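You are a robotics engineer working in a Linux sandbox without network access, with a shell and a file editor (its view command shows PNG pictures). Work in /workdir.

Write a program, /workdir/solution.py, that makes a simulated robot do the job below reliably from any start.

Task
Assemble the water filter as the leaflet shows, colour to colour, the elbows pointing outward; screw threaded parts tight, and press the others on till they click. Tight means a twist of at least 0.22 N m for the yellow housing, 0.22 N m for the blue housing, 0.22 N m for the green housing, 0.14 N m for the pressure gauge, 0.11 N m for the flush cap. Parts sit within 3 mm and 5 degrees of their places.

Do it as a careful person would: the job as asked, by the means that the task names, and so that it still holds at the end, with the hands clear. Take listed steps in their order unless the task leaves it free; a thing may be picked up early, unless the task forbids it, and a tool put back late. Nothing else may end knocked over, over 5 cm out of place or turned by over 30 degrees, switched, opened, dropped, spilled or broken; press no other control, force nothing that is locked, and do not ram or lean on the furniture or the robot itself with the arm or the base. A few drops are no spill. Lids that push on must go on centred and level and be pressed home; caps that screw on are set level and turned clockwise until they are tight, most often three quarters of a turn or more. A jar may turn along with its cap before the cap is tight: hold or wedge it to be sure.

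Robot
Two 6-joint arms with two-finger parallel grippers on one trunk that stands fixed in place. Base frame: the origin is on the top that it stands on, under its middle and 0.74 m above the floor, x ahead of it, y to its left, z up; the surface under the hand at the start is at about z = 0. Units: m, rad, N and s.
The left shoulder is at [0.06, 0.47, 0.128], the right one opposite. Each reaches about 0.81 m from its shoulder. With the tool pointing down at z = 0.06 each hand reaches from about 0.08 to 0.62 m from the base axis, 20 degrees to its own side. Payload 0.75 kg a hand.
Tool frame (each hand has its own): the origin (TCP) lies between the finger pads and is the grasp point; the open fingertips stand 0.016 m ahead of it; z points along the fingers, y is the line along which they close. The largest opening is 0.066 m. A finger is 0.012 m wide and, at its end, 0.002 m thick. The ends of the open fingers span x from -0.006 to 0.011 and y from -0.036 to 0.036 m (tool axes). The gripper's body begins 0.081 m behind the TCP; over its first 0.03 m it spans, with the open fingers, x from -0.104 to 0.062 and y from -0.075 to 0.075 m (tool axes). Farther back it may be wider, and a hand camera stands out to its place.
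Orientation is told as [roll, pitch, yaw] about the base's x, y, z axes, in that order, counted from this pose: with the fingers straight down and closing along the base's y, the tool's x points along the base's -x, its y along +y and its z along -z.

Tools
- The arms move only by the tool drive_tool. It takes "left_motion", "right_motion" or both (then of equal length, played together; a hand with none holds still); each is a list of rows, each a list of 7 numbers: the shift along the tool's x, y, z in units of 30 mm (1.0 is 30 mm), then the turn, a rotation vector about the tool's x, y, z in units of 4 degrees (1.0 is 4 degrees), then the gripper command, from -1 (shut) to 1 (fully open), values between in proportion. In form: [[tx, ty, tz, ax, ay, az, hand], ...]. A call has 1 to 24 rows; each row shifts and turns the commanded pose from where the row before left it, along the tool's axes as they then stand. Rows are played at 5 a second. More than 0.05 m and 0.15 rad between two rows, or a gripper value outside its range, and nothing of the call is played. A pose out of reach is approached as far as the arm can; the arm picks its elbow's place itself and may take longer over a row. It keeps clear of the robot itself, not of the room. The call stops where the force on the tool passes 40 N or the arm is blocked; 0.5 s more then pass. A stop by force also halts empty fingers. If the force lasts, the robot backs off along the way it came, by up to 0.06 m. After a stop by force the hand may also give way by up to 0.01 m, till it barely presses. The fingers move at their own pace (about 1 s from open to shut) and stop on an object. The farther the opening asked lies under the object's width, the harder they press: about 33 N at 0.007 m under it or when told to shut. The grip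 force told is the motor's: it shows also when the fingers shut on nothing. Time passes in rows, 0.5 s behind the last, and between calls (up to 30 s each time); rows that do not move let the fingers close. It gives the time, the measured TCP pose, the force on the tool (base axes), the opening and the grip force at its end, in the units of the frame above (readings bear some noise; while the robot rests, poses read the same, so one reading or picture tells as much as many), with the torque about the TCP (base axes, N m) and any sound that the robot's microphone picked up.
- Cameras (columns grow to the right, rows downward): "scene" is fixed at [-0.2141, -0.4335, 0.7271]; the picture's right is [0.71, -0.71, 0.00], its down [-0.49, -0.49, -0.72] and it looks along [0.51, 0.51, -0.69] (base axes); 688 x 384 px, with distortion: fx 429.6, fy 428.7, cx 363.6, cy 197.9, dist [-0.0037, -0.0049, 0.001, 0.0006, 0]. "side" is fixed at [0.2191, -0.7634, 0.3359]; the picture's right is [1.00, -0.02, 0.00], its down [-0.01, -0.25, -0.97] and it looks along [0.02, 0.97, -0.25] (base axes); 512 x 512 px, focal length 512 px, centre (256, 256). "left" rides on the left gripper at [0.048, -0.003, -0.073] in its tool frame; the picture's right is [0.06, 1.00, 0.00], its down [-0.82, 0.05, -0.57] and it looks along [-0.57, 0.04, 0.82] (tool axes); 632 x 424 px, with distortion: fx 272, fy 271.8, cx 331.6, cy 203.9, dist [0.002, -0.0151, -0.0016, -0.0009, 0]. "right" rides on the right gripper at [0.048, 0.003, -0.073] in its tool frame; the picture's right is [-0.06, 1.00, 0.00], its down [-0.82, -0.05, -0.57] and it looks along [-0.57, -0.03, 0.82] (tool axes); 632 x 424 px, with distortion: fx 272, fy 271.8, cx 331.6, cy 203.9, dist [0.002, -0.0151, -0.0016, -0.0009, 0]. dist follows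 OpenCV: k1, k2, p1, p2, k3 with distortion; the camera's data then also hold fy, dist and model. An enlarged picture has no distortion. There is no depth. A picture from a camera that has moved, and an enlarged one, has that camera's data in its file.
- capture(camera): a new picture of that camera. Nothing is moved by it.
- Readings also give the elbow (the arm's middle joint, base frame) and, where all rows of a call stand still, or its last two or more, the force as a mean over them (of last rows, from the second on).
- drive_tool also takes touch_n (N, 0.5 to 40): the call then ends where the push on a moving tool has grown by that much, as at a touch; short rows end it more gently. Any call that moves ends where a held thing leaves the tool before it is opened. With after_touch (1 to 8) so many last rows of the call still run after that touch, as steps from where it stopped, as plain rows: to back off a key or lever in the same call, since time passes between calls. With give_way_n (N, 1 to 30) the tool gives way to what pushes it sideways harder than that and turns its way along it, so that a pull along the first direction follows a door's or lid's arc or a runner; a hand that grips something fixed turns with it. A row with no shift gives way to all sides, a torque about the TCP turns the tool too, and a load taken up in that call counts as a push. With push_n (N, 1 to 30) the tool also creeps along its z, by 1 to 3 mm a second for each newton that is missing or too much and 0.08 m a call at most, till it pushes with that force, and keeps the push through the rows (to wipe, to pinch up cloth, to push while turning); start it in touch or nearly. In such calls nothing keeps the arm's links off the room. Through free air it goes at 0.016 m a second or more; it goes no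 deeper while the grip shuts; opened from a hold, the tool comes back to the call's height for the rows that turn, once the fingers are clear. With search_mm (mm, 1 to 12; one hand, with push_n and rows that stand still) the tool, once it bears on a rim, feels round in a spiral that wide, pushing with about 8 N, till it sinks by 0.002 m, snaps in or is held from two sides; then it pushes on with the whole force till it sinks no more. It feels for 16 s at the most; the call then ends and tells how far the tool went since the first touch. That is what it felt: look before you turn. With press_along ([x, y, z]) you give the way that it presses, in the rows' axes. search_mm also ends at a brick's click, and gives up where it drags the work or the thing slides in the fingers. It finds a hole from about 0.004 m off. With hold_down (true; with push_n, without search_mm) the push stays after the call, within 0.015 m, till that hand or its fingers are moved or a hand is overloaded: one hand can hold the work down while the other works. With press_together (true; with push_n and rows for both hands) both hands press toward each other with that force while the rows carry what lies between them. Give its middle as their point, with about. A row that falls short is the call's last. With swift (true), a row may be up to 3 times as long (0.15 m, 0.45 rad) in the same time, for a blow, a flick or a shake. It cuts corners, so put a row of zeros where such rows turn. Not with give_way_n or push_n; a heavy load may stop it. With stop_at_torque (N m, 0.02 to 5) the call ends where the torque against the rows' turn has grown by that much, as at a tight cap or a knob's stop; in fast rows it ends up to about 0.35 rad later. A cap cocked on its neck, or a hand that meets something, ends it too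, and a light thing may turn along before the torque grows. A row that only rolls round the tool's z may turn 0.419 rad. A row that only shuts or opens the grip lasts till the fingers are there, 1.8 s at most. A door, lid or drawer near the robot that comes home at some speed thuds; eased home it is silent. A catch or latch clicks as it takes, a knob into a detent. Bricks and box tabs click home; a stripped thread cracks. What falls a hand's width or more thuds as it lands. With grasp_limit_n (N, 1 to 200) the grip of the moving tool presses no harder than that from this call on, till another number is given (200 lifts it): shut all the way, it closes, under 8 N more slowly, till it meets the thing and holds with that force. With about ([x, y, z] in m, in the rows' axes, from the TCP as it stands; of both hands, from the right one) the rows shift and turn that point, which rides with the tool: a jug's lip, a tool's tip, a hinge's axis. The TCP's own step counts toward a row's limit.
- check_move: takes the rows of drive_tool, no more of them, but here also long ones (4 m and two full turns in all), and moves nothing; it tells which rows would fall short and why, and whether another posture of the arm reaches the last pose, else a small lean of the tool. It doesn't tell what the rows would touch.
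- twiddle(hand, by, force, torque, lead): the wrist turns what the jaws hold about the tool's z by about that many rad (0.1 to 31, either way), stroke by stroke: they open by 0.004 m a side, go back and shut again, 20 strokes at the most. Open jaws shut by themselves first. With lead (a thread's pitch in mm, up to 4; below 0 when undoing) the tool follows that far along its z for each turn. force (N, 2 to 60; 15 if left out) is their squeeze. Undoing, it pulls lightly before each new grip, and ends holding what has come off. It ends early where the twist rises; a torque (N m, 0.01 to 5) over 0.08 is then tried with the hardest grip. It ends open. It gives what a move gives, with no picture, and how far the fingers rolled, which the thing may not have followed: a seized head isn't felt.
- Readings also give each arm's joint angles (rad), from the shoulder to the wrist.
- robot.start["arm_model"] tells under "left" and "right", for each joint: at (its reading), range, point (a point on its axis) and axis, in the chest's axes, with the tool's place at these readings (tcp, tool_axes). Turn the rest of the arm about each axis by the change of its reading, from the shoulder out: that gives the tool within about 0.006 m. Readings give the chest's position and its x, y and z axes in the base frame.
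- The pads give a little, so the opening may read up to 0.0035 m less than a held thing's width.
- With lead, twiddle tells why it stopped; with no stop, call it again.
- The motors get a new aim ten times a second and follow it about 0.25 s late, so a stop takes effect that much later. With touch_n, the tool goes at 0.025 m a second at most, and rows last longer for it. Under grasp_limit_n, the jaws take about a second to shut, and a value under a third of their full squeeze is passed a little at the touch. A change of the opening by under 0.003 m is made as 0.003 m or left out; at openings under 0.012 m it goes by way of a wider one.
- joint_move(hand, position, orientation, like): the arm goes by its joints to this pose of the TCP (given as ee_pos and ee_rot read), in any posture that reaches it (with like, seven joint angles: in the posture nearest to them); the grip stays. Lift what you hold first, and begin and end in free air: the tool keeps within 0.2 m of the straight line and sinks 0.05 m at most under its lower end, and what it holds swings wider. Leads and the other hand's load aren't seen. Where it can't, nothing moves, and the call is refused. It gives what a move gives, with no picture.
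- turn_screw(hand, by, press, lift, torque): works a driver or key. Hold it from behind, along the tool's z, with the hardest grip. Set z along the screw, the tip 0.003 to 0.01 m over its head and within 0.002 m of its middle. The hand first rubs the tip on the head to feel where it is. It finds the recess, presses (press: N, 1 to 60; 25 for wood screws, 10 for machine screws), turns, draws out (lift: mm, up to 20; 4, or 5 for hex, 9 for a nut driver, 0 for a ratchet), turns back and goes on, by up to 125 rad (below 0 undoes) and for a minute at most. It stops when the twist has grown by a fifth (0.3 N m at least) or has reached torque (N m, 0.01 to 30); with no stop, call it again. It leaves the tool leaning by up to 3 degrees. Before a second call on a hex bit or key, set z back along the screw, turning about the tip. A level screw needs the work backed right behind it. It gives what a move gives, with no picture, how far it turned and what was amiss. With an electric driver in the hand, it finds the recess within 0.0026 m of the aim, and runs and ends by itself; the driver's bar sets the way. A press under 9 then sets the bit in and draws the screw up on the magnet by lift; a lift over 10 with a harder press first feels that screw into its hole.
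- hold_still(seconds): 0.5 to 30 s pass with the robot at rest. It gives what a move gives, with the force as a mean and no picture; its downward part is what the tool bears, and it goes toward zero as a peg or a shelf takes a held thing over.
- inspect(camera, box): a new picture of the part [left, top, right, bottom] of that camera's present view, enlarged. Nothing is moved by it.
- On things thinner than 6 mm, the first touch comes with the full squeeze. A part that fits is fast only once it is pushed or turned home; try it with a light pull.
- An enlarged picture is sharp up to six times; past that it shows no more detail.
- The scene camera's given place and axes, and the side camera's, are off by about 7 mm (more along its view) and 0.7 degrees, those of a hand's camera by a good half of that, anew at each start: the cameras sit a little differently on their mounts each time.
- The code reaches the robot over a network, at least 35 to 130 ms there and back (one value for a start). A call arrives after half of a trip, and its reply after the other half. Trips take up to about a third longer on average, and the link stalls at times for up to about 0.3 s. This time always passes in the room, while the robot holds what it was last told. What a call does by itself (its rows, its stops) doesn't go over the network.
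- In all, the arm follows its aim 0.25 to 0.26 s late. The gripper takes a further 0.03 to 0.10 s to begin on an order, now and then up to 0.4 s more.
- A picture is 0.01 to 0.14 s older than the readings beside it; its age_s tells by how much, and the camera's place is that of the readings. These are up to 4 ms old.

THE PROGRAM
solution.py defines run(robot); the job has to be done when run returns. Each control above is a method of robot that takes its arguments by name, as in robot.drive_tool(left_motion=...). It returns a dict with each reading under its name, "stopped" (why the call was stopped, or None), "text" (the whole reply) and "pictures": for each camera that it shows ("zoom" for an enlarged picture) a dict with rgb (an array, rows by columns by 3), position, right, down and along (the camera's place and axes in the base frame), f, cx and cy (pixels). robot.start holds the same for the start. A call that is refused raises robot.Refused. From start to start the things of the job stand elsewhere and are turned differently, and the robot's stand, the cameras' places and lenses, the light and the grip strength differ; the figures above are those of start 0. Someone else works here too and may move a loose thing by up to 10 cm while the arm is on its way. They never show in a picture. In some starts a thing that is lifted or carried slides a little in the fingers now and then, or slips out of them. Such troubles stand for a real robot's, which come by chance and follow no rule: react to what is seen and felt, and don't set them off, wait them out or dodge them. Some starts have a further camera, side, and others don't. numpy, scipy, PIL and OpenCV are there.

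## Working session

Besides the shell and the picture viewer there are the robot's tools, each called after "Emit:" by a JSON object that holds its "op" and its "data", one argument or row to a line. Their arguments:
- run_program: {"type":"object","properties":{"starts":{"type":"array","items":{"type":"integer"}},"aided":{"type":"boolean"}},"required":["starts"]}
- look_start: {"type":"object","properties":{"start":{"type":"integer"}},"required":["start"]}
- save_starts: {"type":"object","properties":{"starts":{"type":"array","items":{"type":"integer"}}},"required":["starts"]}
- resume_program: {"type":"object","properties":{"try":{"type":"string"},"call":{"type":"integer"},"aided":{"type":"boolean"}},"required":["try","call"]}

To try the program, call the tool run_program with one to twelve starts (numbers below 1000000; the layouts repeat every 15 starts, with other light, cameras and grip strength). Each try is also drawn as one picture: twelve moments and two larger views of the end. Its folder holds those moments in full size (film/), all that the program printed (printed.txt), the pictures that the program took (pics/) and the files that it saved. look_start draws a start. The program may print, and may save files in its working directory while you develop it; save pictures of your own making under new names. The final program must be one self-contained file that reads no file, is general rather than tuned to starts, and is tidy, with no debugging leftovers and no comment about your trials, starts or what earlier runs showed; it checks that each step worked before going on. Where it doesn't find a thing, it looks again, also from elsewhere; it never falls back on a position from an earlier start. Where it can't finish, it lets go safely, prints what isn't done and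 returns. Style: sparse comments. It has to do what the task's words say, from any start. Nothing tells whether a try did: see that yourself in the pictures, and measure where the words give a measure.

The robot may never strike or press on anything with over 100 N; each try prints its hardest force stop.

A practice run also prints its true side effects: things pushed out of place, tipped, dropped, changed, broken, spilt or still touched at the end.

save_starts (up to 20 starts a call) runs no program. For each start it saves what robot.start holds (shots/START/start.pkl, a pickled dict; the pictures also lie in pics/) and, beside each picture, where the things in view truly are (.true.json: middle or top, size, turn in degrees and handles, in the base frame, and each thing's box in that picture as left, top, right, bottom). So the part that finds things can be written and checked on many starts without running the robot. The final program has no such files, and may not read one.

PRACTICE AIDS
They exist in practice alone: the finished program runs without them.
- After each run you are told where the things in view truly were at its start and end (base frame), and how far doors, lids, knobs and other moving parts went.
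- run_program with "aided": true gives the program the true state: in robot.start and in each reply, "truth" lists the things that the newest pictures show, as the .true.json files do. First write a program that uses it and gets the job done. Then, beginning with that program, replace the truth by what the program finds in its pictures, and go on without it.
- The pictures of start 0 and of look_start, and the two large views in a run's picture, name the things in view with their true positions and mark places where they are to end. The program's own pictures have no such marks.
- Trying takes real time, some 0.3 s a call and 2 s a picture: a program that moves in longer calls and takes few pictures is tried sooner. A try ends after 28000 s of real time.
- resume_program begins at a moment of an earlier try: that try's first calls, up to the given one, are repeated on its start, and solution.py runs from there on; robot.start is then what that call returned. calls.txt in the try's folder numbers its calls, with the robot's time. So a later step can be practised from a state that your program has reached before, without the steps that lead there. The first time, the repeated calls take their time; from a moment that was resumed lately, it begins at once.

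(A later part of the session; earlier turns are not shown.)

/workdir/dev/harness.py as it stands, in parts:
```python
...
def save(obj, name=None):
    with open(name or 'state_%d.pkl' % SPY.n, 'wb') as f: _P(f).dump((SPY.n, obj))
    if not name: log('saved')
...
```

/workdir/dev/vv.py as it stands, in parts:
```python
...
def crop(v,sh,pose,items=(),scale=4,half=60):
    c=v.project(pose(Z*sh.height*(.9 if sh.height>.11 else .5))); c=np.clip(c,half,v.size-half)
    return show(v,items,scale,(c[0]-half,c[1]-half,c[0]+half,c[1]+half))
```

Emit:
{"op": "run_program", "data": {
  "starts": [124,125,126,127,128,129,130,131,132,133,134,135]
}}

```text
start 124: the program ran to its end; ended at 1920 s after 1262 calls; force stops 0; side effects: none; picture: runs/098_start124/film.png
truly, at the start (base frame, m): seal ring middle [0.445, 0.124, 0.029], turned -93.0 degrees; seal ring middle [0.44, 0.036, 0.029], turned -93.0 degrees; seal ring middle [0.436, -0.052, 0.029], turned -93.0 degrees; yellow cartridge middle [0.516, 0.308, 0.05], turned -56.0 degrees; yellow housing middle [0.413, -0.29, 0.063], turned -59.0 degrees; vent cap middle [0.178, -0.155, 0.009], turned -88.0 degrees; blue cartridge middle [0.382, 0.419, 0.05], turned -112.0 degrees; blue housing middle [0.435, -0.158, 0.063], turned -64.0 degrees; vent cap middle [0.207, -0.216, 0.009], turned -75.0 degrees; green cartridge middle [0.403, 0.246, 0.05], turned -118.0 degrees; green housing middle [0.311, -0.192, 0.063], turned -85.0 degrees; vent cap middle [0.149, -0.273, 0.009], turned -57.0 degrees; orange elbow middle [0.337, 0.238, 0.019], turned 174.0 degrees; teal elbow middle [0.273, 0.341, 0.019], turned -7.0 degrees; tap grip middle [0.209, 0.29, 0.015], turned 27.0 degrees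; pressure gauge middle [0.144, 0.337, 0.016], turned -117.0 degrees
truly, at the end (base frame, m): seal ring middle [0.312, 0.133, 0.038], turned -141.0 degrees; seal ring middle [0.312, 0.041, 0.038], turned -159.0 degrees; seal ring middle [0.31, -0.051, 0.038], turned -35.0 degrees; yellow cartridge middle [0.312, 0.133, 0.086], turned -145.0 degrees; yellow housing middle [0.312, 0.133, 0.103], turned 171.0 degrees; vent cap middle [0.312, 0.133, 0.165], turned -73.0 degrees; blue cartridge middle [0.311, 0.041, 0.086], turned -172.0 degrees; blue housing middle [0.311, 0.041, 0.103], turned 136.0 degrees; vent cap middle [0.311, 0.041, 0.165], turned -76.0 degrees; green cartridge middle [0.311, -0.051, 0.086], turned -178.0 degrees; green housing middle [0.311, -0.051, 0.103], turned 77.0 degrees; vent cap middle [0.311, -0.051, 0.165], turned -58.0 degrees; orange elbow middle [0.24, 0.171, 0.055], turned -89.0 degrees; teal elbow middle [0.238, -0.089, 0.055], turned -91.0 degrees; tap grip middle [0.24, 0.103, 0.051], turned 89.0 degrees; pressure gauge middle [0.239, 0.041, 0.052], turned 127.0 degrees
yellow cartridge: it slides off its pin
yellow cartridge: the hand was stopped
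The filter is assembled.

start 125: the program ran to its end; ended at 1496 s after 924 calls; force stops 0; side effects: none; picture: runs/098_start125/film.png
truly, at the start (base frame, m): seal ring middle [0.415, 0.117, 0.029], turned -88.0 degrees; seal ring middle [0.417, 0.029, 0.029], turned -88.0 degrees; seal ring middle [0.42, -0.059, 0.029], turned -88.0 degrees; yellow cartridge middle [0.425, 0.337, 0.05], turned -86.0 degrees; yellow housing middle [0.499, -0.182, 0.063], turned -95.0 degrees; vent cap middle [0.139, -0.113, 0.009], turned -117.0 degrees; blue cartridge middle [0.31, 0.397, 0.05], turned -74.0 degrees; blue housing middle [0.41, -0.219, 0.063], turned -107.0 degrees; vent cap middle [0.324, -0.239, 0.009], turned -59.0 degrees; green cartridge middle [0.421, 0.244, 0.05], turned -66.0 degrees; green housing middle [0.313, -0.175, 0.063], turned -112.0 degrees; vent cap middle [0.181, -0.253, 0.009], turned -55.0 degrees; orange elbow middle [0.316, 0.299, 0.019], turned -176.0 degrees; teal elbow middle [0.199, 0.328, 0.019], turned 18.0 degrees; tap grip middle [0.344, 0.241, 0.015], turned 7.0 degrees; pressure gauge middle [0.158, 0.221, 0.016], turned -63.0 degrees
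truly, at the end (base frame, m): seal ring middle [0.313, 0.132, 0.038], turned -154.0 degrees; seal ring middle [0.312, 0.041, 0.038], turned -155.0 degrees; seal ring middle [0.311, -0.052, 0.038], turned -27.0 degrees; yellow cartridge middle [0.312, 0.132, 0.086], turned -138.0 degrees; yellow housing middle [0.312, 0.132, 0.103], turned 120.0 degrees; vent cap middle [0.312, 0.132, 0.165], turned -85.0 degrees; blue cartridge middle [0.312, 0.04, 0.087], turned -117.0 degrees; blue housing middle [0.312, 0.04, 0.103], turned 98.0 degrees; vent cap middle [0.312, 0.04, 0.165], turned -45.0 degrees; green cartridge middle [0.311, -0.052, 0.086], turned -126.0 degrees; green housing middle [0.311, -0.052, 0.103], turned 52.0 degrees; vent cap middle [0.311, -0.052, 0.165], turned -55.0 degrees; orange elbow middle [0.24, 0.17, 0.055], turned -88.0 degrees; teal elbow middle [0.239, -0.09, 0.055], turned -92.0 degrees; tap grip middle [0.24, 0.102, 0.051], turned 89.0 degrees; pressure gauge middle [0.24, 0.04, 0.052], turned 54.0 degrees
The filter is assembled.

start 126: the program ran to its end; ended at 1886 s after 1180 calls; force stops 0; side effects: none; picture: runs/098_start126/film.png
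truly, at the start (base frame, m): seal ring middle [0.422, 0.154, 0.029], turned -77.0 degrees; seal ring middle [0.442, 0.068, 0.029], turned -77.0 degrees; seal ring middle [0.461, -0.018, 0.029], turned -77.0 degrees; yellow cartridge middle [0.403, 0.361, 0.05], turned -109.0 degrees; yellow housing middle [0.545, -0.158, 0.063], turned -74.0 degrees; vent cap middle [0.154, -0.083, 0.009], turned -65.0 degrees; blue cartridge middle [0.264, 0.342, 0.05], turned -124.0 degrees; blue housing middle [0.454, -0.214, 0.063], turned -113.0 degrees; vent cap middle [0.368, -0.246, 0.009], turned -98.0 degrees; green cartridge middle [0.484, 0.233, 0.05], turned -83.0 degrees; green housing middle [0.337, -0.183, 0.063], turned -62.0 degrees; vent cap middle [0.24, -0.167, 0.009], turned -70.0 degrees; orange elbow middle [0.307, 0.28, 0.019], turned -157.0 degrees; teal elbow middle [0.413, 0.257, 0.019], turned 25.0 degrees; tap grip middle [0.16, 0.16, 0.015], turned 11.0 degrees; pressure gauge middle [0.131, 0.238, 0.016], turned -120.0 degrees
truly, at the end (base frame, m): seal ring middle [0.312, 0.131, 0.038], turned -140.0 degrees; seal ring middle [0.312, -0.052, 0.038], turned -26.0 degrees; yellow cartridge middle [0.312, 0.132, 0.086], turned -155.0 degrees; yellow housing middle [0.312, 0.132, 0.103], turned 156.0 degrees; vent cap middle [0.312, 0.132, 0.165], turned -48.0 degrees; blue cartridge middle [0.312, 0.04, 0.086], turned -155.0 degrees; blue housing middle [0.312, 0.04, 0.103], turned 111.0 degrees; vent cap middle [0.312, -0.052, 0.165], turned -67.0 degrees; green cartridge middle [0.312, -0.052, 0.086], turned -160.0 degrees; green housing middle [0.312, -0.052, 0.103], turned 101.0 degrees; vent cap middle [0.312, 0.04, 0.165], turned -63.0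 degrees; orange elbow middle [0.24, 0.17, 0.055], turned -89.0 degrees; teal elbow middle [0.24, -0.09, 0.055], turned -90.0 degrees; tap grip middle [0.24, 0.102, 0.051], turned 90.0 degrees; pressure gauge middle [0.24, 0.04, 0.052], turned 23.0 degrees; flush cap middle [0.24, -0.022, 0.047], turned 9.0 degrees
pressure gauge: the hand was stopped
The filter is assembled.

start 127: the program ran to its end; ended at 1701 s after 1048 calls; force stops 0; side effects: none; picture: runs/098_start127/film.png
truly, at the start (base frame, m): seal ring middle [0.442, 0.184, 0.029], turned -85.0 degrees; seal ring middle [0.449, 0.096, 0.029], turned -85.0 degrees; seal ring middle [0.456, 0.009, 0.029], turned -85.0 degrees; yellow cartridge middle [0.384, 0.266, 0.05], turned -100.0 degrees; yellow housing middle [0.409, -0.278, 0.063], turned -113.0 degrees; vent cap middle [0.161, -0.107, 0.009], turned -109.0 degrees; blue cartridge middle [0.501, 0.378, 0.05], turned -117.0 degrees; blue housing middle [0.483, -0.098, 0.063], turned -79.0 degrees; vent cap middle [0.179, -0.238, 0.009], turned -94.0 degrees; green cartridge middle [0.456, 0.267, 0.05], turned -74.0 degrees; green housing middle [0.35, -0.172, 0.063], turned -111.0 degrees; vent cap middle [0.304, -0.31, 0.009], turned -127.0 degrees; orange elbow middle [0.32, 0.277, 0.019], turned 165.0 degrees; teal elbow middle [0.324, 0.355, 0.019], turned -9.0 degrees; tap grip middle [0.218, 0.266, 0.015], turned 10.0 degrees; pressure gauge middle [0.106, 0.29, 0.016], turned -117.0 degrees
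truly, at the end (base frame, m): seal ring middle [0.313, 0.132, 0.038], turned -146.0 degrees; seal ring middle [0.312, -0.051, 0.038], turned -141.0 degrees; seal ring middle [0.312, 0.04, 0.038], turned -157.0 degrees; yellow cartridge middle [0.312, 0.132, 0.087], turned -142.0 degrees; yellow housing middle [0.312, 0.132, 0.103], turned 128.0 degrees; vent cap middle [0.312, 0.132, 0.165], turned -77.0 degrees; blue cartridge middle [0.312, 0.04, 0.086], turned -160.0 degrees; blue housing middle [0.312, 0.04, 0.103], turned 118.0 degrees; vent cap middle [0.312, 0.04, 0.165], turned -93.0 degrees; green cartridge middle [0.312, -0.052, 0.086], turned -132.0 degrees; green housing middle [0.312, -0.052, 0.103], turned -65.0 degrees; vent cap middle [0.312, -0.052, 0.165], turned -95.0 degrees; orange elbow middle [0.24, 0.17, 0.055], turned -90.0 degrees; teal elbow middle [0.24, -0.09, 0.055], turned -89.0 degrees; tap grip middle [0.24, 0.102, 0.051], turned 91.0 degrees; pressure gauge middle [0.24, 0.04, 0.052], turned -30.0 degrees
The filter is assembled.

start 128: the program ran to its end; ended at 1847 s after 1120 calls; force stops 0; side effects: none; picture: runs/098_start128/film.png
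truly, at the start (base frame, m): seal ring middle [0.422, 0.083, 0.029], turned -94.0 degrees; seal ring middle [0.415, -0.005, 0.029], turned -94.0 degrees; seal ring middle [0.409, -0.092, 0.029], turned -94.0 degrees; yellow cartridge middle [0.39, 0.348, 0.05], turned -54.0 degrees; yellow housing middle [0.449, -0.277, 0.063], turned -111.0 degrees; vent cap middle [0.196, -0.196, 0.009], turned -91.0 degrees; blue cartridge middle [0.435, 0.418, 0.05], turned -114.0 degrees; blue housing middle [0.409, -0.193, 0.063], turned -79.0 degrees; vent cap middle [0.191, -0.155, 0.009], turned -111.0 degrees; green cartridge middle [0.444, 0.162, 0.05], turned -84.0 degrees; green housing middle [0.321, -0.217, 0.063], turned -85.0 degrees; vent cap middle [0.244, -0.198, 0.009], turned -75.0 degrees; orange elbow middle [0.324, 0.252, 0.019], turned -177.0 degrees; teal elbow middle [0.458, 0.253, 0.019], turned -23.0 degrees; tap grip middle [0.138, 0.156, 0.015], turned 24.0 degrees; pressure gauge middle [0.15, 0.347, 0.016], turned -99.0 degrees
truly, at the end (base frame, m): seal ring middle [0.312, 0.132, 0.038], turned -149.0 degrees; seal ring middle [0.312, 0.041, 0.038], turned -154.0 degrees; seal ring middle [0.311, -0.052, 0.038], turned -39.0 degrees; yellow cartridge middle [0.312, 0.132, 0.086], turned -70.0 degrees; yellow housing middle [0.312, 0.132, 0.103], turned 105.0 degrees; vent cap middle [0.311, -0.052, 0.165], turned -91.0 degrees; blue cartridge middle [0.312, 0.04, 0.086], turned -174.0 degrees; blue housing middle [0.312, 0.04, 0.103], turned 105.0 degrees; vent cap middle [0.312, 0.132, 0.165], turned -52.0 degrees; green cartridge middle [0.311, -0.052, 0.086], turned -129.0 degrees; green housing middle [0.311, -0.052, 0.103], turned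 78.0 degrees; vent cap middle [0.312, 0.04, 0.165], turned -45.0 degrees; orange elbow middle [0.24, 0.17, 0.055], turned -89.0 degrees; teal elbow middle [0.239, -0.09, 0.055], turned -89.0 degrees; tap grip middle [0.24, 0.102, 0.051], turned 92.0 degrees; pressure gauge middle [0.24, 0.04, 0.052], turned -154.0 degrees
flush cap: it is not where it was
The filter is assembled.

start 129: the program ran to its end; ended at 1768 s after 1346 calls; force stops 0; side effects: none; picture: runs/098_start129/film.png
truly, at the start (base frame, m): seal ring middle [0.469, 0.162, 0.029], turned -97.0 degrees; seal ring middle [0.459, 0.074, 0.029], turned -97.0 degrees; seal ring middle [0.449, -0.013, 0.029], turned -97.0 degrees; yellow cartridge middle [0.433, 0.334, 0.05], turned -84.0 degrees; yellow housing middle [0.41, -0.27, 0.063], turned -71.0 degrees; vent cap middle [0.137, -0.116, 0.009], turned -97.0 degrees; blue cartridge middle [0.523, 0.296, 0.05], turned -95.0 degrees; blue housing middle [0.423, -0.12, 0.063], turned -73.0 degrees; vent cap middle [0.262, -0.245, 0.009], turned -114.0 degrees; green cartridge middle [0.402, 0.262, 0.05], turned -98.0 degrees; green housing middle [0.324, -0.21, 0.063], turned -106.0 degrees; vent cap middle [0.212, -0.286, 0.009], turned -60.0 degrees; orange elbow middle [0.331, 0.255, 0.019], turned -173.0 degrees; teal elbow middle [0.354, 0.352, 0.019], turned -14.0 degrees; tap grip middle [0.136, 0.164, 0.015], turned -12.0 degrees; pressure gauge middle [0.177, 0.255, 0.016], turned -67.0 degrees
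truly, at the end (base frame, m): seal ring middle [0.311, -0.052, 0.038], turned -142.0 degrees; seal ring middle [0.311, 0.131, 0.038], turned -140.0 degrees; seal ring middle [0.311, 0.04, 0.038], turned -154.0 degrees; yellow cartridge middle [0.312, 0.132, 0.086], turned -115.0 degrees; yellow housing middle [0.312, 0.132, 0.103], turned 145.0 degrees; vent cap middle [0.312, 0.132, 0.165], turned -82.0 degrees; blue cartridge middle [0.311, 0.04, 0.086], turned -140.0 degrees; blue housing middle [0.311, 0.04, 0.103], turned 119.0 degrees; vent cap middle [0.311, 0.04, 0.165], turned -98.0 degrees; green cartridge middle [0.311, -0.052, 0.086], turned -156.0 degrees; green housing middle [0.311, -0.052, 0.103], turned 57.0 degrees; vent cap middle [0.311, -0.052, 0.165], turned -45.0 degrees; orange elbow middle [0.24, 0.17, 0.055], turned -89.0 degrees; teal elbow middle [0.239, -0.09, 0.055], turned -89.0 degrees; tap grip middle [0.24, 0.102, 0.051], turned 91.0 degrees; pressure gauge middle [0.239, 0.04, 0.052], turned 35.0 degrees
tap grip: it is not where it was
The filter is assembled.

start 130: the program ran to its end; ended at 1777 s after 1107 calls; force stops 0; side effects: none; picture: runs/098_start130/film.png
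truly, at the start (base frame, m): seal ring middle [0.433, 0.15, 0.029], turned -97.0 degrees; seal ring middle [0.422, 0.063, 0.029], turned -97.0 degrees; seal ring middle [0.412, -0.025, 0.029], turned -97.0 degrees; yellow cartridge middle [0.464, 0.27, 0.05], turned -82.0 degrees; yellow housing middle [0.452, -0.29, 0.063], turned -73.0 degrees; vent cap middle [0.131, -0.096, 0.009], turned -127.0 degrees; blue cartridge middle [0.412, 0.405, 0.05], turned -122.0 degrees; blue housing middle [0.411, -0.2, 0.063], turned -108.0 degrees; vent cap middle [0.287, -0.232, 0.009], turned -113.0 degrees; green cartridge middle [0.387, 0.237, 0.05], turned -90.0 degrees; green housing middle [0.306, -0.173, 0.063], turned -83.0 degrees; vent cap middle [0.128, -0.303, 0.009], turned -87.0 degrees; orange elbow middle [0.32, 0.239, 0.019], turned -176.0 degrees; teal elbow middle [0.318, 0.344, 0.019], turned -19.0 degrees; tap grip middle [0.158, 0.273, 0.015], turned -27.0 degrees; pressure gauge middle [0.232, 0.326, 0.016], turned -91.0 degrees
truly, at the end (base frame, m): seal ring middle [0.312, 0.132, 0.038], turned -140.0 degrees; seal ring middle [0.312, 0.039, 0.038], turned -154.0 degrees; seal ring middle [0.311, -0.053, 0.038], turned -24.0 degrees; yellow cartridge middle [0.312, 0.131, 0.086], turned -111.0 degrees; yellow housing middle [0.312, 0.131, 0.103], turned 143.0 degrees; vent cap middle [0.312, 0.131, 0.165], turned -97.0 degrees; blue cartridge middle [0.312, 0.039, 0.086], turned -165.0 degrees; blue housing middle [0.312, 0.039, 0.103], turned 99.0 degrees; vent cap middle [0.312, 0.039, 0.165], turned -96.0 degrees; green cartridge middle [0.311, -0.053, 0.086], turned -147.0 degrees; green housing middle [0.311, -0.053, 0.103], turned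 80.0 degrees; vent cap middle [0.311, -0.053, 0.165], turned -92.0 degrees; orange elbow middle [0.24, 0.17, 0.055], turned -89.0 degrees; teal elbow middle [0.239, -0.09, 0.055], turned -91.0 degrees; tap grip middle [0.24, 0.102, 0.051], turned 90.0 degrees; pressure gauge middle [0.24, 0.04, 0.052], turned 55.0 degrees
pressure gauge: it is not where it was
The filter is assembled.

start 131: the program ran to its end; ended at 1670 s after 1047 calls; force stops 0; side effects: none; picture: runs/098_start131/film.png
truly, at the start (base frame, m): seal ring middle [0.417, 0.123, 0.029], turned -76.0 degrees; seal ring middle [0.438, 0.037, 0.029], turned -76.0 degrees; seal ring middle [0.459, -0.048, 0.029], turned -76.0 degrees; yellow cartridge middle [0.504, 0.203, 0.05], turned -103.0 degrees; yellow housing middle [0.51, -0.256, 0.063], turned -69.0 degrees; vent cap middle [0.297, -0.182, 0.009], turned -77.0 degrees; blue cartridge middle [0.48, 0.348, 0.05], turned -106.0 degrees; blue housing middle [0.463, -0.146, 0.063], turned -63.0 degrees; vent cap middle [0.289, -0.236, 0.009], turned -114.0 degrees; green cartridge middle [0.444, 0.224, 0.05], turned -72.0 degrees; green housing middle [0.37, -0.222, 0.063], turned -118.0 degrees; vent cap middle [0.204, -0.166, 0.009], turned -70.0 degrees; orange elbow middle [0.357, 0.248, 0.019], turned -151.0 degrees; teal elbow middle [0.376, 0.367, 0.019], turned 9.0 degrees; tap grip middle [0.218, 0.286, 0.015], turned -31.0 degrees; pressure gauge middle [0.111, 0.269, 0.016], turned -75.0 degrees
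truly, at the end (base frame, m): seal ring middle [0.312, 0.132, 0.038], turned -142.0 degrees; seal ring middle [0.312, 0.04, 0.038], turned -155.0 degrees; seal ring middle [0.311, -0.051, 0.038], turned -41.0 degrees; yellow cartridge middle [0.312, 0.132, 0.087], turned -133.0 degrees; yellow housing middle [0.312, 0.132, 0.103], turned 156.0 degrees; vent cap middle [0.312, 0.132, 0.165], turned -19.0 degrees; blue cartridge middle [0.312, 0.04, 0.086], turned -156.0 degrees; blue housing middle [0.312, 0.04, 0.103], turned 154.0 degrees; vent cap middle [0.311, -0.052, 0.165], turned -100.0 degrees; green cartridge middle [0.311, -0.052, 0.086], turned -147.0 degrees; green housing middle [0.311, -0.052, 0.103], turned 47.0 degrees; vent cap middle [0.312, 0.04, 0.165], turned -65.0 degrees; orange elbow middle [0.24, 0.17, 0.055], turned -89.0 degrees; teal elbow middle [0.239, -0.09, 0.055], turned -91.0 degrees; tap grip middle [0.24, 0.102, 0.051], turned 91.0 degrees; pressure gauge middle [0.24, 0.04, 0.052], turned 42.0 degrees
The filter is assembled.

start 132: the program ran to its end; ended at 1591 s after 948 calls; force stops 0; side effects: none; picture: runs/098_start132/film.png
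truly, at the start (base frame, m): seal ring middle [0.407, 0.108, 0.029], turned -84.0 degrees; seal ring middle [0.416, 0.02, 0.029], turned -84.0 degrees; seal ring middle [0.425, -0.068, 0.029], turned -84.0 degrees; yellow cartridge middle [0.387, 0.294, 0.05], turned -90.0 degrees; yellow housing middle [0.501, -0.281, 0.063], turned -108.0 degrees; vent cap middle [0.113, -0.05, 0.009], turned -96.0 degrees; blue cartridge middle [0.45, 0.347, 0.05], turned -78.0 degrees; blue housing middle [0.409, -0.157, 0.063], turned -79.0 degrees; vent cap middle [0.199, -0.168, 0.009], turned -110.0 degrees; green cartridge middle [0.442, 0.234, 0.05], turned -120.0 degrees; green housing middle [0.31, -0.216, 0.063], turned -112.0 degrees; vent cap middle [0.148, -0.158, 0.009], turned -81.0 degrees; orange elbow middle [0.264, 0.307, 0.019], turned -178.0 degrees; teal elbow middle [0.301, 0.383, 0.019], turned -7.0 degrees; tap grip middle [0.32, 0.244, 0.015], turned 16.0 degrees; pressure gauge middle [0.141, 0.196, 0.016], turned -112.0 degrees
truly, at the end (base frame, m): seal ring middle [0.313, 0.133, 0.038], turned -141.0 degrees; seal ring middle [0.312, 0.041, 0.038], turned -156.0 degrees; seal ring middle [0.311, -0.051, 0.038], turned -37.0 degrees; yellow cartridge middle [0.312, 0.132, 0.086], turned -89.0 degrees; yellow housing middle [0.312, 0.132, 0.103], turned 102.0 degrees; vent cap middle [0.312, 0.132, 0.165], turned -64.0 degrees; blue cartridge middle [0.312, 0.04, 0.086], turned -121.0 degrees; blue housing middle [0.312, 0.04, 0.103], turned 117.0 degrees; vent cap middle [0.312, 0.04, 0.165], turned -126.0 degrees; green cartridge middle [0.311, -0.052, 0.086], turned -179.0 degrees; green housing middle [0.311, -0.052, 0.103], turned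 50.0 degrees; vent cap middle [0.311, -0.052, 0.165], turned -95.0 degrees; orange elbow middle [0.24, 0.17, 0.055], turned -88.0 degrees; teal elbow middle [0.239, -0.09, 0.055], turned -91.0 degrees; tap grip middle [0.24, 0.102, 0.051], turned 90.0 degrees; pressure gauge middle [0.24, 0.04, 0.052], turned 8.0 degrees
The filter is assembled.

start 133: the program ran to its end; ended at 1788 s after 1053 calls; force stops 0; side effects: none; picture: runs/098_start133/film.png
truly, at the start (base frame, m): seal ring middle [0.421, 0.099, 0.029], turned -82.0 degrees; seal ring middle [0.434, 0.012, 0.029], turned -82.0 degrees; seal ring middle [0.446, -0.075, 0.029], turned -82.0 degrees; yellow cartridge middle [0.333, 0.393, 0.05], turned -97.0 degrees; yellow housing middle [0.548, -0.145, 0.063], turned -52.0 degrees; vent cap middle [0.138, -0.09, 0.009], turned -77.0 degrees; blue cartridge middle [0.261, 0.336, 0.05], turned -122.0 degrees; blue housing middle [0.42, -0.178, 0.063], turned -98.0 degrees; vent cap middle [0.146, -0.15, 0.009], turned -59.0 degrees; green cartridge middle [0.401, 0.24, 0.05], turned -76.0 degrees; green housing middle [0.332, -0.225, 0.063], turned -98.0 degrees; vent cap middle [0.318, -0.16, 0.009], turned -101.0 degrees; orange elbow middle [0.415, 0.172, 0.019], turned -161.0 degrees; teal elbow middle [0.398, 0.335, 0.019], turned 6.0 degrees; tap grip middle [0.161, 0.165, 0.015], turned 12.0 degrees; pressure gauge middle [0.124, 0.26, 0.016], turned -73.0 degrees
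truly, at the end (base frame, m): seal ring middle [0.312, 0.132, 0.038], turned -140.0 degrees; seal ring middle [0.313, 0.04, 0.038], turned -152.0 degrees; seal ring middle [0.311, -0.052, 0.038], turned -34.0 degrees; yellow cartridge middle [0.312, 0.132, 0.087], turned -140.0 degrees; yellow housing middle [0.312, 0.132, 0.103], turned -166.0 degrees; vent cap middle [0.312, 0.132, 0.165], turned -46.0 degrees; blue cartridge middle [0.312, 0.04, 0.086], turned -152.0 degrees; blue housing middle [0.312, 0.04, 0.103], turned 117.0 degrees; vent cap middle [0.312, -0.052, 0.165], turned -74.0 degrees; green cartridge middle [0.312, -0.052, 0.086], turned -135.0 degrees; green housing middle [0.312, -0.052, 0.103], turned 65.0 degrees; vent cap middle [0.312, 0.04, 0.165], turned -86.0 degrees; orange elbow middle [0.24, 0.17, 0.055], turned -91.0 degrees; teal elbow middle [0.24, -0.09, 0.055], turned -90.0 degrees; tap grip middle [0.24, 0.102, 0.051], turned 90.0 degrees; pressure gauge middle [0.24, 0.04, 0.052], turned 43.0 degrees
orange elbow: it is not where it was
The filter is assembled.

start 134: the program ran to its end; ended at 2056 s after 1235 calls; force stops 0; side effects: none; picture: runs/098_start134/film.png
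truly, at the start (base frame, m): seal ring middle [0.419, 0.086, 0.029], turned -90.0 degrees; seal ring middle [0.42, -0.002, 0.029], turned -90.0 degrees; seal ring middle [0.42, -0.09, 0.029], turned -90.0 degrees; yellow cartridge middle [0.377, 0.339, 0.05], turned -108.0 degrees; yellow housing middle [0.512, -0.228, 0.063], turned -119.0 degrees; vent cap middle [0.141, -0.097, 0.009], turned -60.0 degrees; blue cartridge middle [0.425, 0.394, 0.05], turned -87.0 degrees; blue housing middle [0.424, -0.222, 0.063], turned -87.0 degrees; vent cap middle [0.195, -0.162, 0.009], turned -107.0 degrees; green cartridge middle [0.385, 0.244, 0.05], turned -113.0 degrees; green housing middle [0.338, -0.213, 0.063], turned -110.0 degrees; vent cap middle [0.139, -0.183, 0.009], turned -110.0 degrees; orange elbow middle [0.295, 0.265, 0.019], turned 170.0 degrees; teal elbow middle [0.447, 0.26, 0.019], turned -8.0 degrees; tap grip middle [0.125, 0.131, 0.015], turned -15.0 degrees; pressure gauge middle [0.219, 0.32, 0.016], turned -112.0 degrees
truly, at the end (base frame, m): seal ring middle [0.312, 0.133, 0.038], turned -141.0 degrees; seal ring middle [0.312, 0.039, 0.038], turned -26.0 degrees; seal ring middle [0.311, -0.052, 0.038], turned -37.0 degrees; yellow cartridge middle [0.312, 0.132, 0.086], turned -124.0 degrees; yellow housing middle [0.312, 0.132, 0.103], turned 126.0 degrees; vent cap middle [0.312, 0.132, 0.165], turned -30.0 degrees; blue cartridge middle [0.312, 0.04, 0.086], turned -134.0 degrees; blue housing middle [0.312, 0.04, 0.103], turned 143.0 degrees; vent cap middle [0.312, 0.04, 0.165], turned -107.0 degrees; green cartridge middle [0.311, -0.052, 0.086], turned -173.0 degrees; green housing middle [0.311, -0.052, 0.103], turned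 48.0 degrees; vent cap middle [0.311, -0.052, 0.165], turned -128.0 degrees; orange elbow middle [0.24, 0.17, 0.055], turned -90.0 degrees; teal elbow middle [0.239, -0.09, 0.055], turned -89.0 degrees; tap grip middle [0.24, 0.102, 0.051], turned 91.0 degrees; pressure gauge middle [0.24, 0.04, 0.052], turned -25.0 degrees
flush cap: the hand was stopped
The filter is assembled.

start 135: the program ran to its end; ended at 1741 s after 1118 calls; force stops 0; side effects: none; picture: runs/098_start135/film.png
truly, at the start (base frame, m): seal ring middle [0.322, 0.096, 0.029], turned -92.0 degrees; seal ring middle [0.318, 0.008, 0.029], turned -92.0 degrees; seal ring middle [0.315, -0.08, 0.029], turned -92.0 degrees; yellow cartridge middle [0.307, 0.317, 0.05], turned -81.0 degrees; yellow housing middle [0.441, -0.24, 0.063], turned -72.0 degrees; vent cap middle [0.102, -0.147, 0.009], turned -88.0 degrees; blue cartridge middle [0.285, 0.393, 0.05], turned -59.0 degrees; blue housing middle [0.333, -0.197, 0.063], turned -58.0 degrees; vent cap middle [0.169, -0.155, 0.009], turned -122.0 degrees; green cartridge middle [0.348, 0.255, 0.05], turned -99.0 degrees; green housing middle [0.239, -0.239, 0.063], turned -88.0 degrees; vent cap middle [0.109, -0.245, 0.009], turned -108.0 degrees; orange elbow middle [0.29, 0.249, 0.019], turned -155.0 degrees; teal elbow middle [0.128, 0.314, 0.019], turned 6.0 degrees; tap grip middle [0.189, 0.277, 0.015], turned -37.0 degrees; pressure gauge middle [0.04, 0.329, 0.016], turned -70.0 degrees
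truly, at the end (base frame, m): seal ring middle [0.212, 0.132, 0.038], turned -157.0 degrees; seal ring middle [0.212, 0.041, 0.038], turned -166.0 degrees; seal ring middle [0.212, -0.051, 0.038], turned -21.0 degrees; yellow cartridge middle [0.212, 0.132, 0.086], turned -96.0 degrees; yellow housing middle [0.212, 0.132, 0.103], turned -153.0 degrees; vent cap middle [0.212, 0.04, 0.165], turned -104.0 degrees; blue cartridge middle [0.212, 0.04, 0.086], turned -120.0 degrees; blue housing middle [0.212, 0.04, 0.103], turned 38.0 degrees; vent cap middle [0.212, 0.132, 0.165], turned -137.0 degrees; green cartridge middle [0.212, -0.052, 0.087], turned -131.0 degrees; green housing middle [0.212, -0.052, 0.103], turned 72.0 degrees; vent cap middle [0.212, -0.052, 0.165], turned -110.0 degrees; orange elbow middle [0.14, 0.17, 0.055], turned -89.0 degrees; teal elbow middle [0.14, -0.09, 0.055], turned -90.0 degrees; tap grip middle [0.14, 0.102, 0.051], turned -89.0 degrees; pressure gauge middle [0.14, 0.04, 0.052], turned -116.0 degrees
tap grip: it is not where it was
The filter is assembled.
```

```bash
cd /workdir && python3 - <<'E'
from PIL import Image, ImageDraw
import glob
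ims=[]
for n in range(124,136):
    f=sorted(glob.glob(f'runs/098_start{n}/pics/*.png'), key=lambda s:int(s.split('/')[-1].split('_')[0]))[-1]
    im=Image.open(f).convert('RGB').crop((130,20,480,424)).resize((420,485)); ImageDraw.Draw(im).text((4,4),f'{n} '+f.split('/')[-1],fill=(255,0,0)); ims.append(im)
M=Image.new('RGB',(420*4,485*3))
for i,im in enumerate(ims): M.paste(im,(420*(i%4),485*(i//4)))
M.save('/tmp/last098.png')
E
for n in 124 126 134; do echo == $n; awk '/joint_move/{ if (p) print prev" | "$0; p=1; prev=$0; next } {p=0}' runs/098_start$n/calls.txt; done; ls runs/098_start124/pics/*.png | sed 's/.*\///' | sort -n | tr '\n' ' ' | cut -c1-2200; cat runs/098_start124/pics/$(ls runs/098_start124/pics | grep json | sort -n | sed -n 50p) | head -c 700
```

```text
== 124
1 0.8 s joint_move | 2 1.6 s joint_move
285 388.6 s joint_move | 286 389.4 s joint_move
== 126
1 0.8 s joint_move | 2 1.7 s joint_move
774 1279.0 s joint_move | 775 1279.8 s joint_move
== 134
1 0.8 s joint_move | 2 1.7 s joint_move
792 1354.0 s joint_move | 793 1354.8 s joint_move
000_left.png 000_right.png 000_scene.png 000_side.png 008_scene.png 010_left.png 013_left.png 015_left.png 018_left.png 020_left.png 023_left.png 025_left.png 029_right.png 032_right.png 035_right.png 038_right.png 040_right.png 043_right.png 045_right.png 049_left.png 052_left.png 054_left.png 056_left.png 059_left.png 061_left.png 064_left.png 066_left.png 070_left.png 072_left.png 075_left.png 079_right.png 082_right.png 084_right.png 087_right.png 089_right.png 091_right.png 094_right.png 096_right.png 099_right.png 101_right.png 103_right.png 108_left.png 111_left.png 116_left.png 119_left.png 121_left.png 126_left.png 130_left.png 132_left.png 137_left.png 140_left.png 142_left.png 152_left.png 157_right.png 160_right.png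 162_right.png 169_right.png 172_right.png 174_right.png 181_right.png 184_left.png 187_left.png 190_left.png 192_left.png 195_left.png 211_left.png 213_left.png 221_left.png 223_left.png 225_left.png 228_left.png 230_left.png 232_left.png 234_left.png 236_left.png 238_left.png 241_left.png 243_left.png 246_right.png 248_right.png 250_right.png 253_right.png 255_right.png 257_right.png 259_right.png 261_right.png 263_right.png 267_right.png 269_right.png 273_left.png 275_left.png 277_left.png 279_left.png 316_left.png 318_left.png 330_left.png 332_left.png 334_left.png 336_left.png 339_left.png 341_left.png 343_left.png 345_left.png 348_left.png 350_left.png 352_left.png 355_right.png 357_right.png 359_right.png 361_right.png 363_right.png 366_right.png 368_right.png 370_right.png 372_right.png 375_right.png 377_right.png 381_left.png 383_left.png 385_left.png 387_left.png 438_left.png 440_left.png 444_left.png 447_left.png 472_left.png 474_left.png 480_left.png 483_left.png 490_left.png 492_left.png 495_left.png 497_left.png 499_left.png 514_left.png 516_left.png 518_left.png 521_left.png 523_left.png 526_left.png 539_left.png 555_left.png 557_left.png 560_left.png 563_left.png 572_right.png 575_right.png 578_right.png 580_right.png 583_right.png 594_right.png 596_right.png 598_right.png 602_right.png 605_right.png 615_left.png 617_left.png 621_left.png 624_left.png 628_left.png 687_left.png 692_right.png 694_right.png 699_right.png 704_r
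{"position": [0.3993, 0.0666, 0.129], "right": [0.0263, 0.999, 0.0373], "down": [0.8419, -0.0423, 0.5379], "along": [0.539, 0.0173, -0.8422], "f": 272.0, "cx": 331.6, "cy": 203.9, "fy": 271.8, "dist": [0.002, -0.0151, -0.0016, -0.0009, 0], "model": "radial", "age_s": 0.027}
```

View /tmp/last098.png

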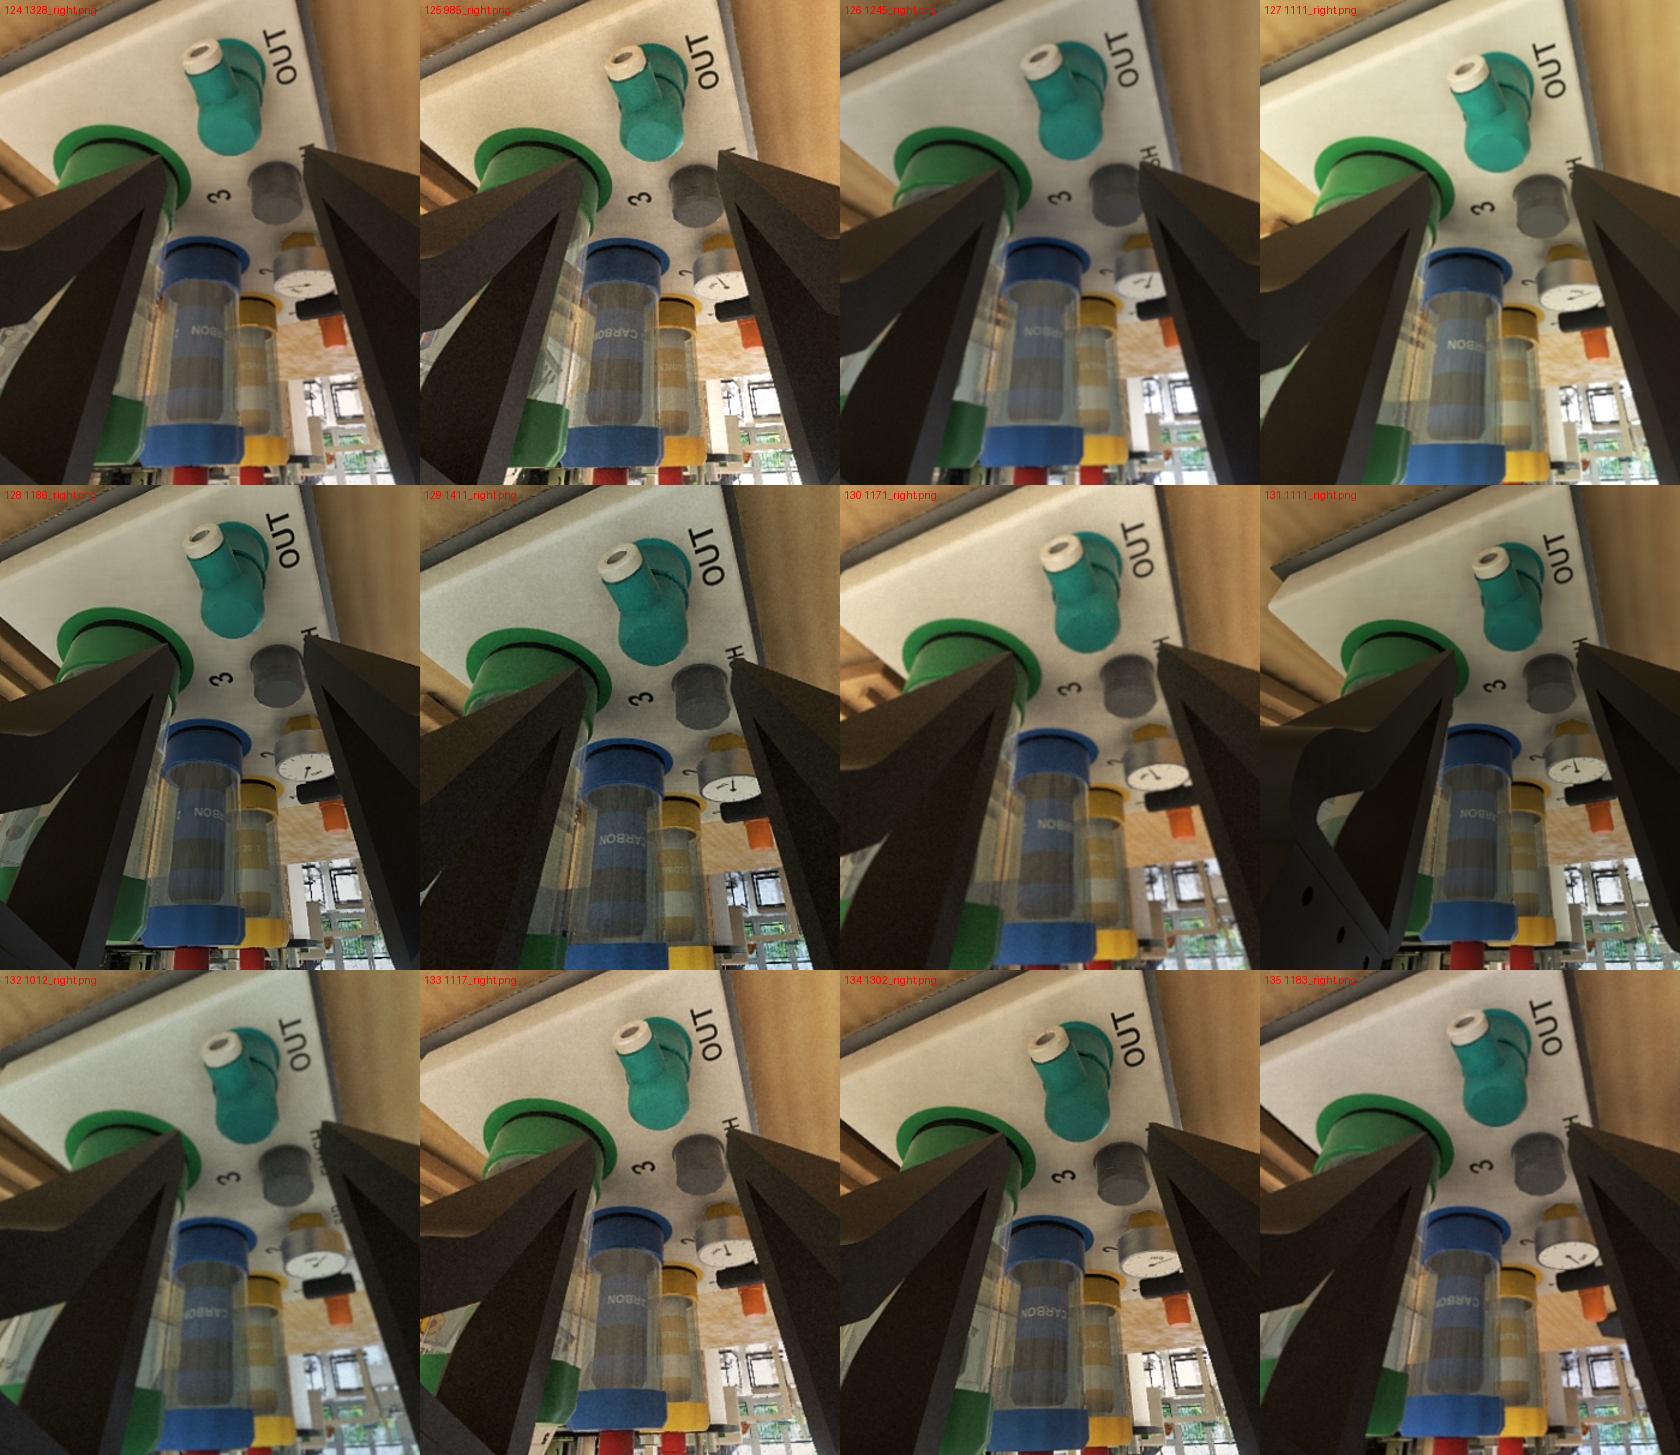

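```bash
cd /workdir && python3 - <<'E'
from PIL import Image, ImageDraw
import glob
fs=['184_left','187_left','190_left','192_left','195_left','211_left','213_left','273_left','275_left','277_left','279_left','316_left','318_left','381_left','383_left','385_left','387_left','438_left','440_left','444_left']
M=Image.new('RGB',(474*4,318*5))
for i,f in enumerate(fs):
    im=Image.open(f'runs/098_start124/pics/{f}.png').convert('RGB').resize((474,318)); ImageDraw.Draw(im).text((4,4),f,fill=(255,0,0)); M.paste(im,(474*(i%4),318*(i//4)))
M.save('/tmp/m124.png')
E
sed -n 130,290p runs/098_start124/calls.txt | awk '{printf "%s:%s:%s ", $1,$2,substr($4,1,3)}'
```

```text
130:194.6:dri 131:195.3:dri 132:195.4:cap 133:196.5:dri 134:197.4:dri 135:197.5:cap 136:199.2:dri 137:199.3:cap 138:201.3:dri 139:203.1:dri 140:204.1:dri 141:205.3:dri 142:206.7:dri 143:206.7:cap 144:210.7:dri 145:211.5:dri 146:211.5:cap 147:212.9:dri 148:212.9:cap 149:214.9:dri 150:216.7:dri 151:217.5:dri 152:218.4:dri 153:219.2:dri 154:219.3:cap 155:224.2:dri 156:227.2:dri 157:227.3:cap 158:230.7:dri 159:230.8:cap 160:232.4:dri 161:234.2:dri 162:234.3:cap 163:239.7:dri 164:239.8:cap 165:242.9:dri 166:243.0:cap 167:246.4:dri 168:248.0:dri 169:249.4:dri 170:250.5:dri 171:251.7:dri 172:252.9:dri 173:254.1:dri 174:255.3:dri 175:256.5:dri 176:257.7:dri 177:258.8:dri 178:260.0:dri 179:260.8:dri 180:262.4:dri 181:262.5:cap 182:265.9:dri 183:266.0:cap 184:269.7:dri 185:270.5:dri 186:271.5:dri 187:273.5:dri 188:276.7:dri 189:280.1:dri 190:280.1:cap 191:282.2:dri 192:282.2:cap 193:283.9:dri 194:283.9:cap 195:285.5:dri 196:285.6:cap 197:287.8:dri 198:288.0:cap 199:291.0:dri 200:291.1:cap 201:294.1:dri 202:294.2:cap 203:297.4:dri 204:297.4:cap 205:299.7:dri 206:299.8:cap 207:301.8:dri 208:301.9:cap 209:305.1:dri 210:305.1:cap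 211:309.4:dri 212:313.1:dri 213:313.2:cap 214:315.2:dri 215:315.3:cap 216:316.9:dri 217:317.0:cap 218:318.6:dri 219:318.7:cap 220:320.9:dri 221:320.9:cap 222:324.0:dri 223:324.0:cap 224:327.0:dri 225:327.1:cap 226:330.3:dri 227:330.4:cap 228:332.6:dri 229:332.7:cap 230:334.7:dri 231:335.5:dri 232:335.6:cap 233:338.8:dri 234:338.8:cap 235:351.3:dri 236:356.1:dri 237:356.2:cap 238:358.6:dri 239:358.7:cap 240:364.1:dri 241:364.2:cap 242:368.8:dri 243:368.9:cap 244:373.0:che 245:373.2:che 246:373.2:che 247:373.3:che 248:373.4:che 249:373.5:che 250:373.6:che 251:373.7:che 252:373.7:che 253:373.8:che 254:373.9:che 255:373.9:che 256:374.0:che 257:374.1:che 258:374.2:che 259:374.3:che 260:374.4:che 261:374.5:che 262:374.6:che 263:374.7:che 264:374.8:che 265:374.9:che 266:375.4:che 267:375.4:che 268:375.5:che 269:375.6:che 270:375.7:che 271:375.7:che 272:375.8:che 273:375.9:che 274:376.0:che 275:376.1:che 276:376.1:che 277:376.2:che 278:381.1:dri 279:381.2:cap 280:383.3:dri 281:383.4:cap 282:384.8:dri 283:386.0:dri 284:387.8:dri 285:388.6:joi 286:389.4:joi 287:390.2:dri 288:391.0:dri 289:392.4:dri 290:395.8:dri 
```

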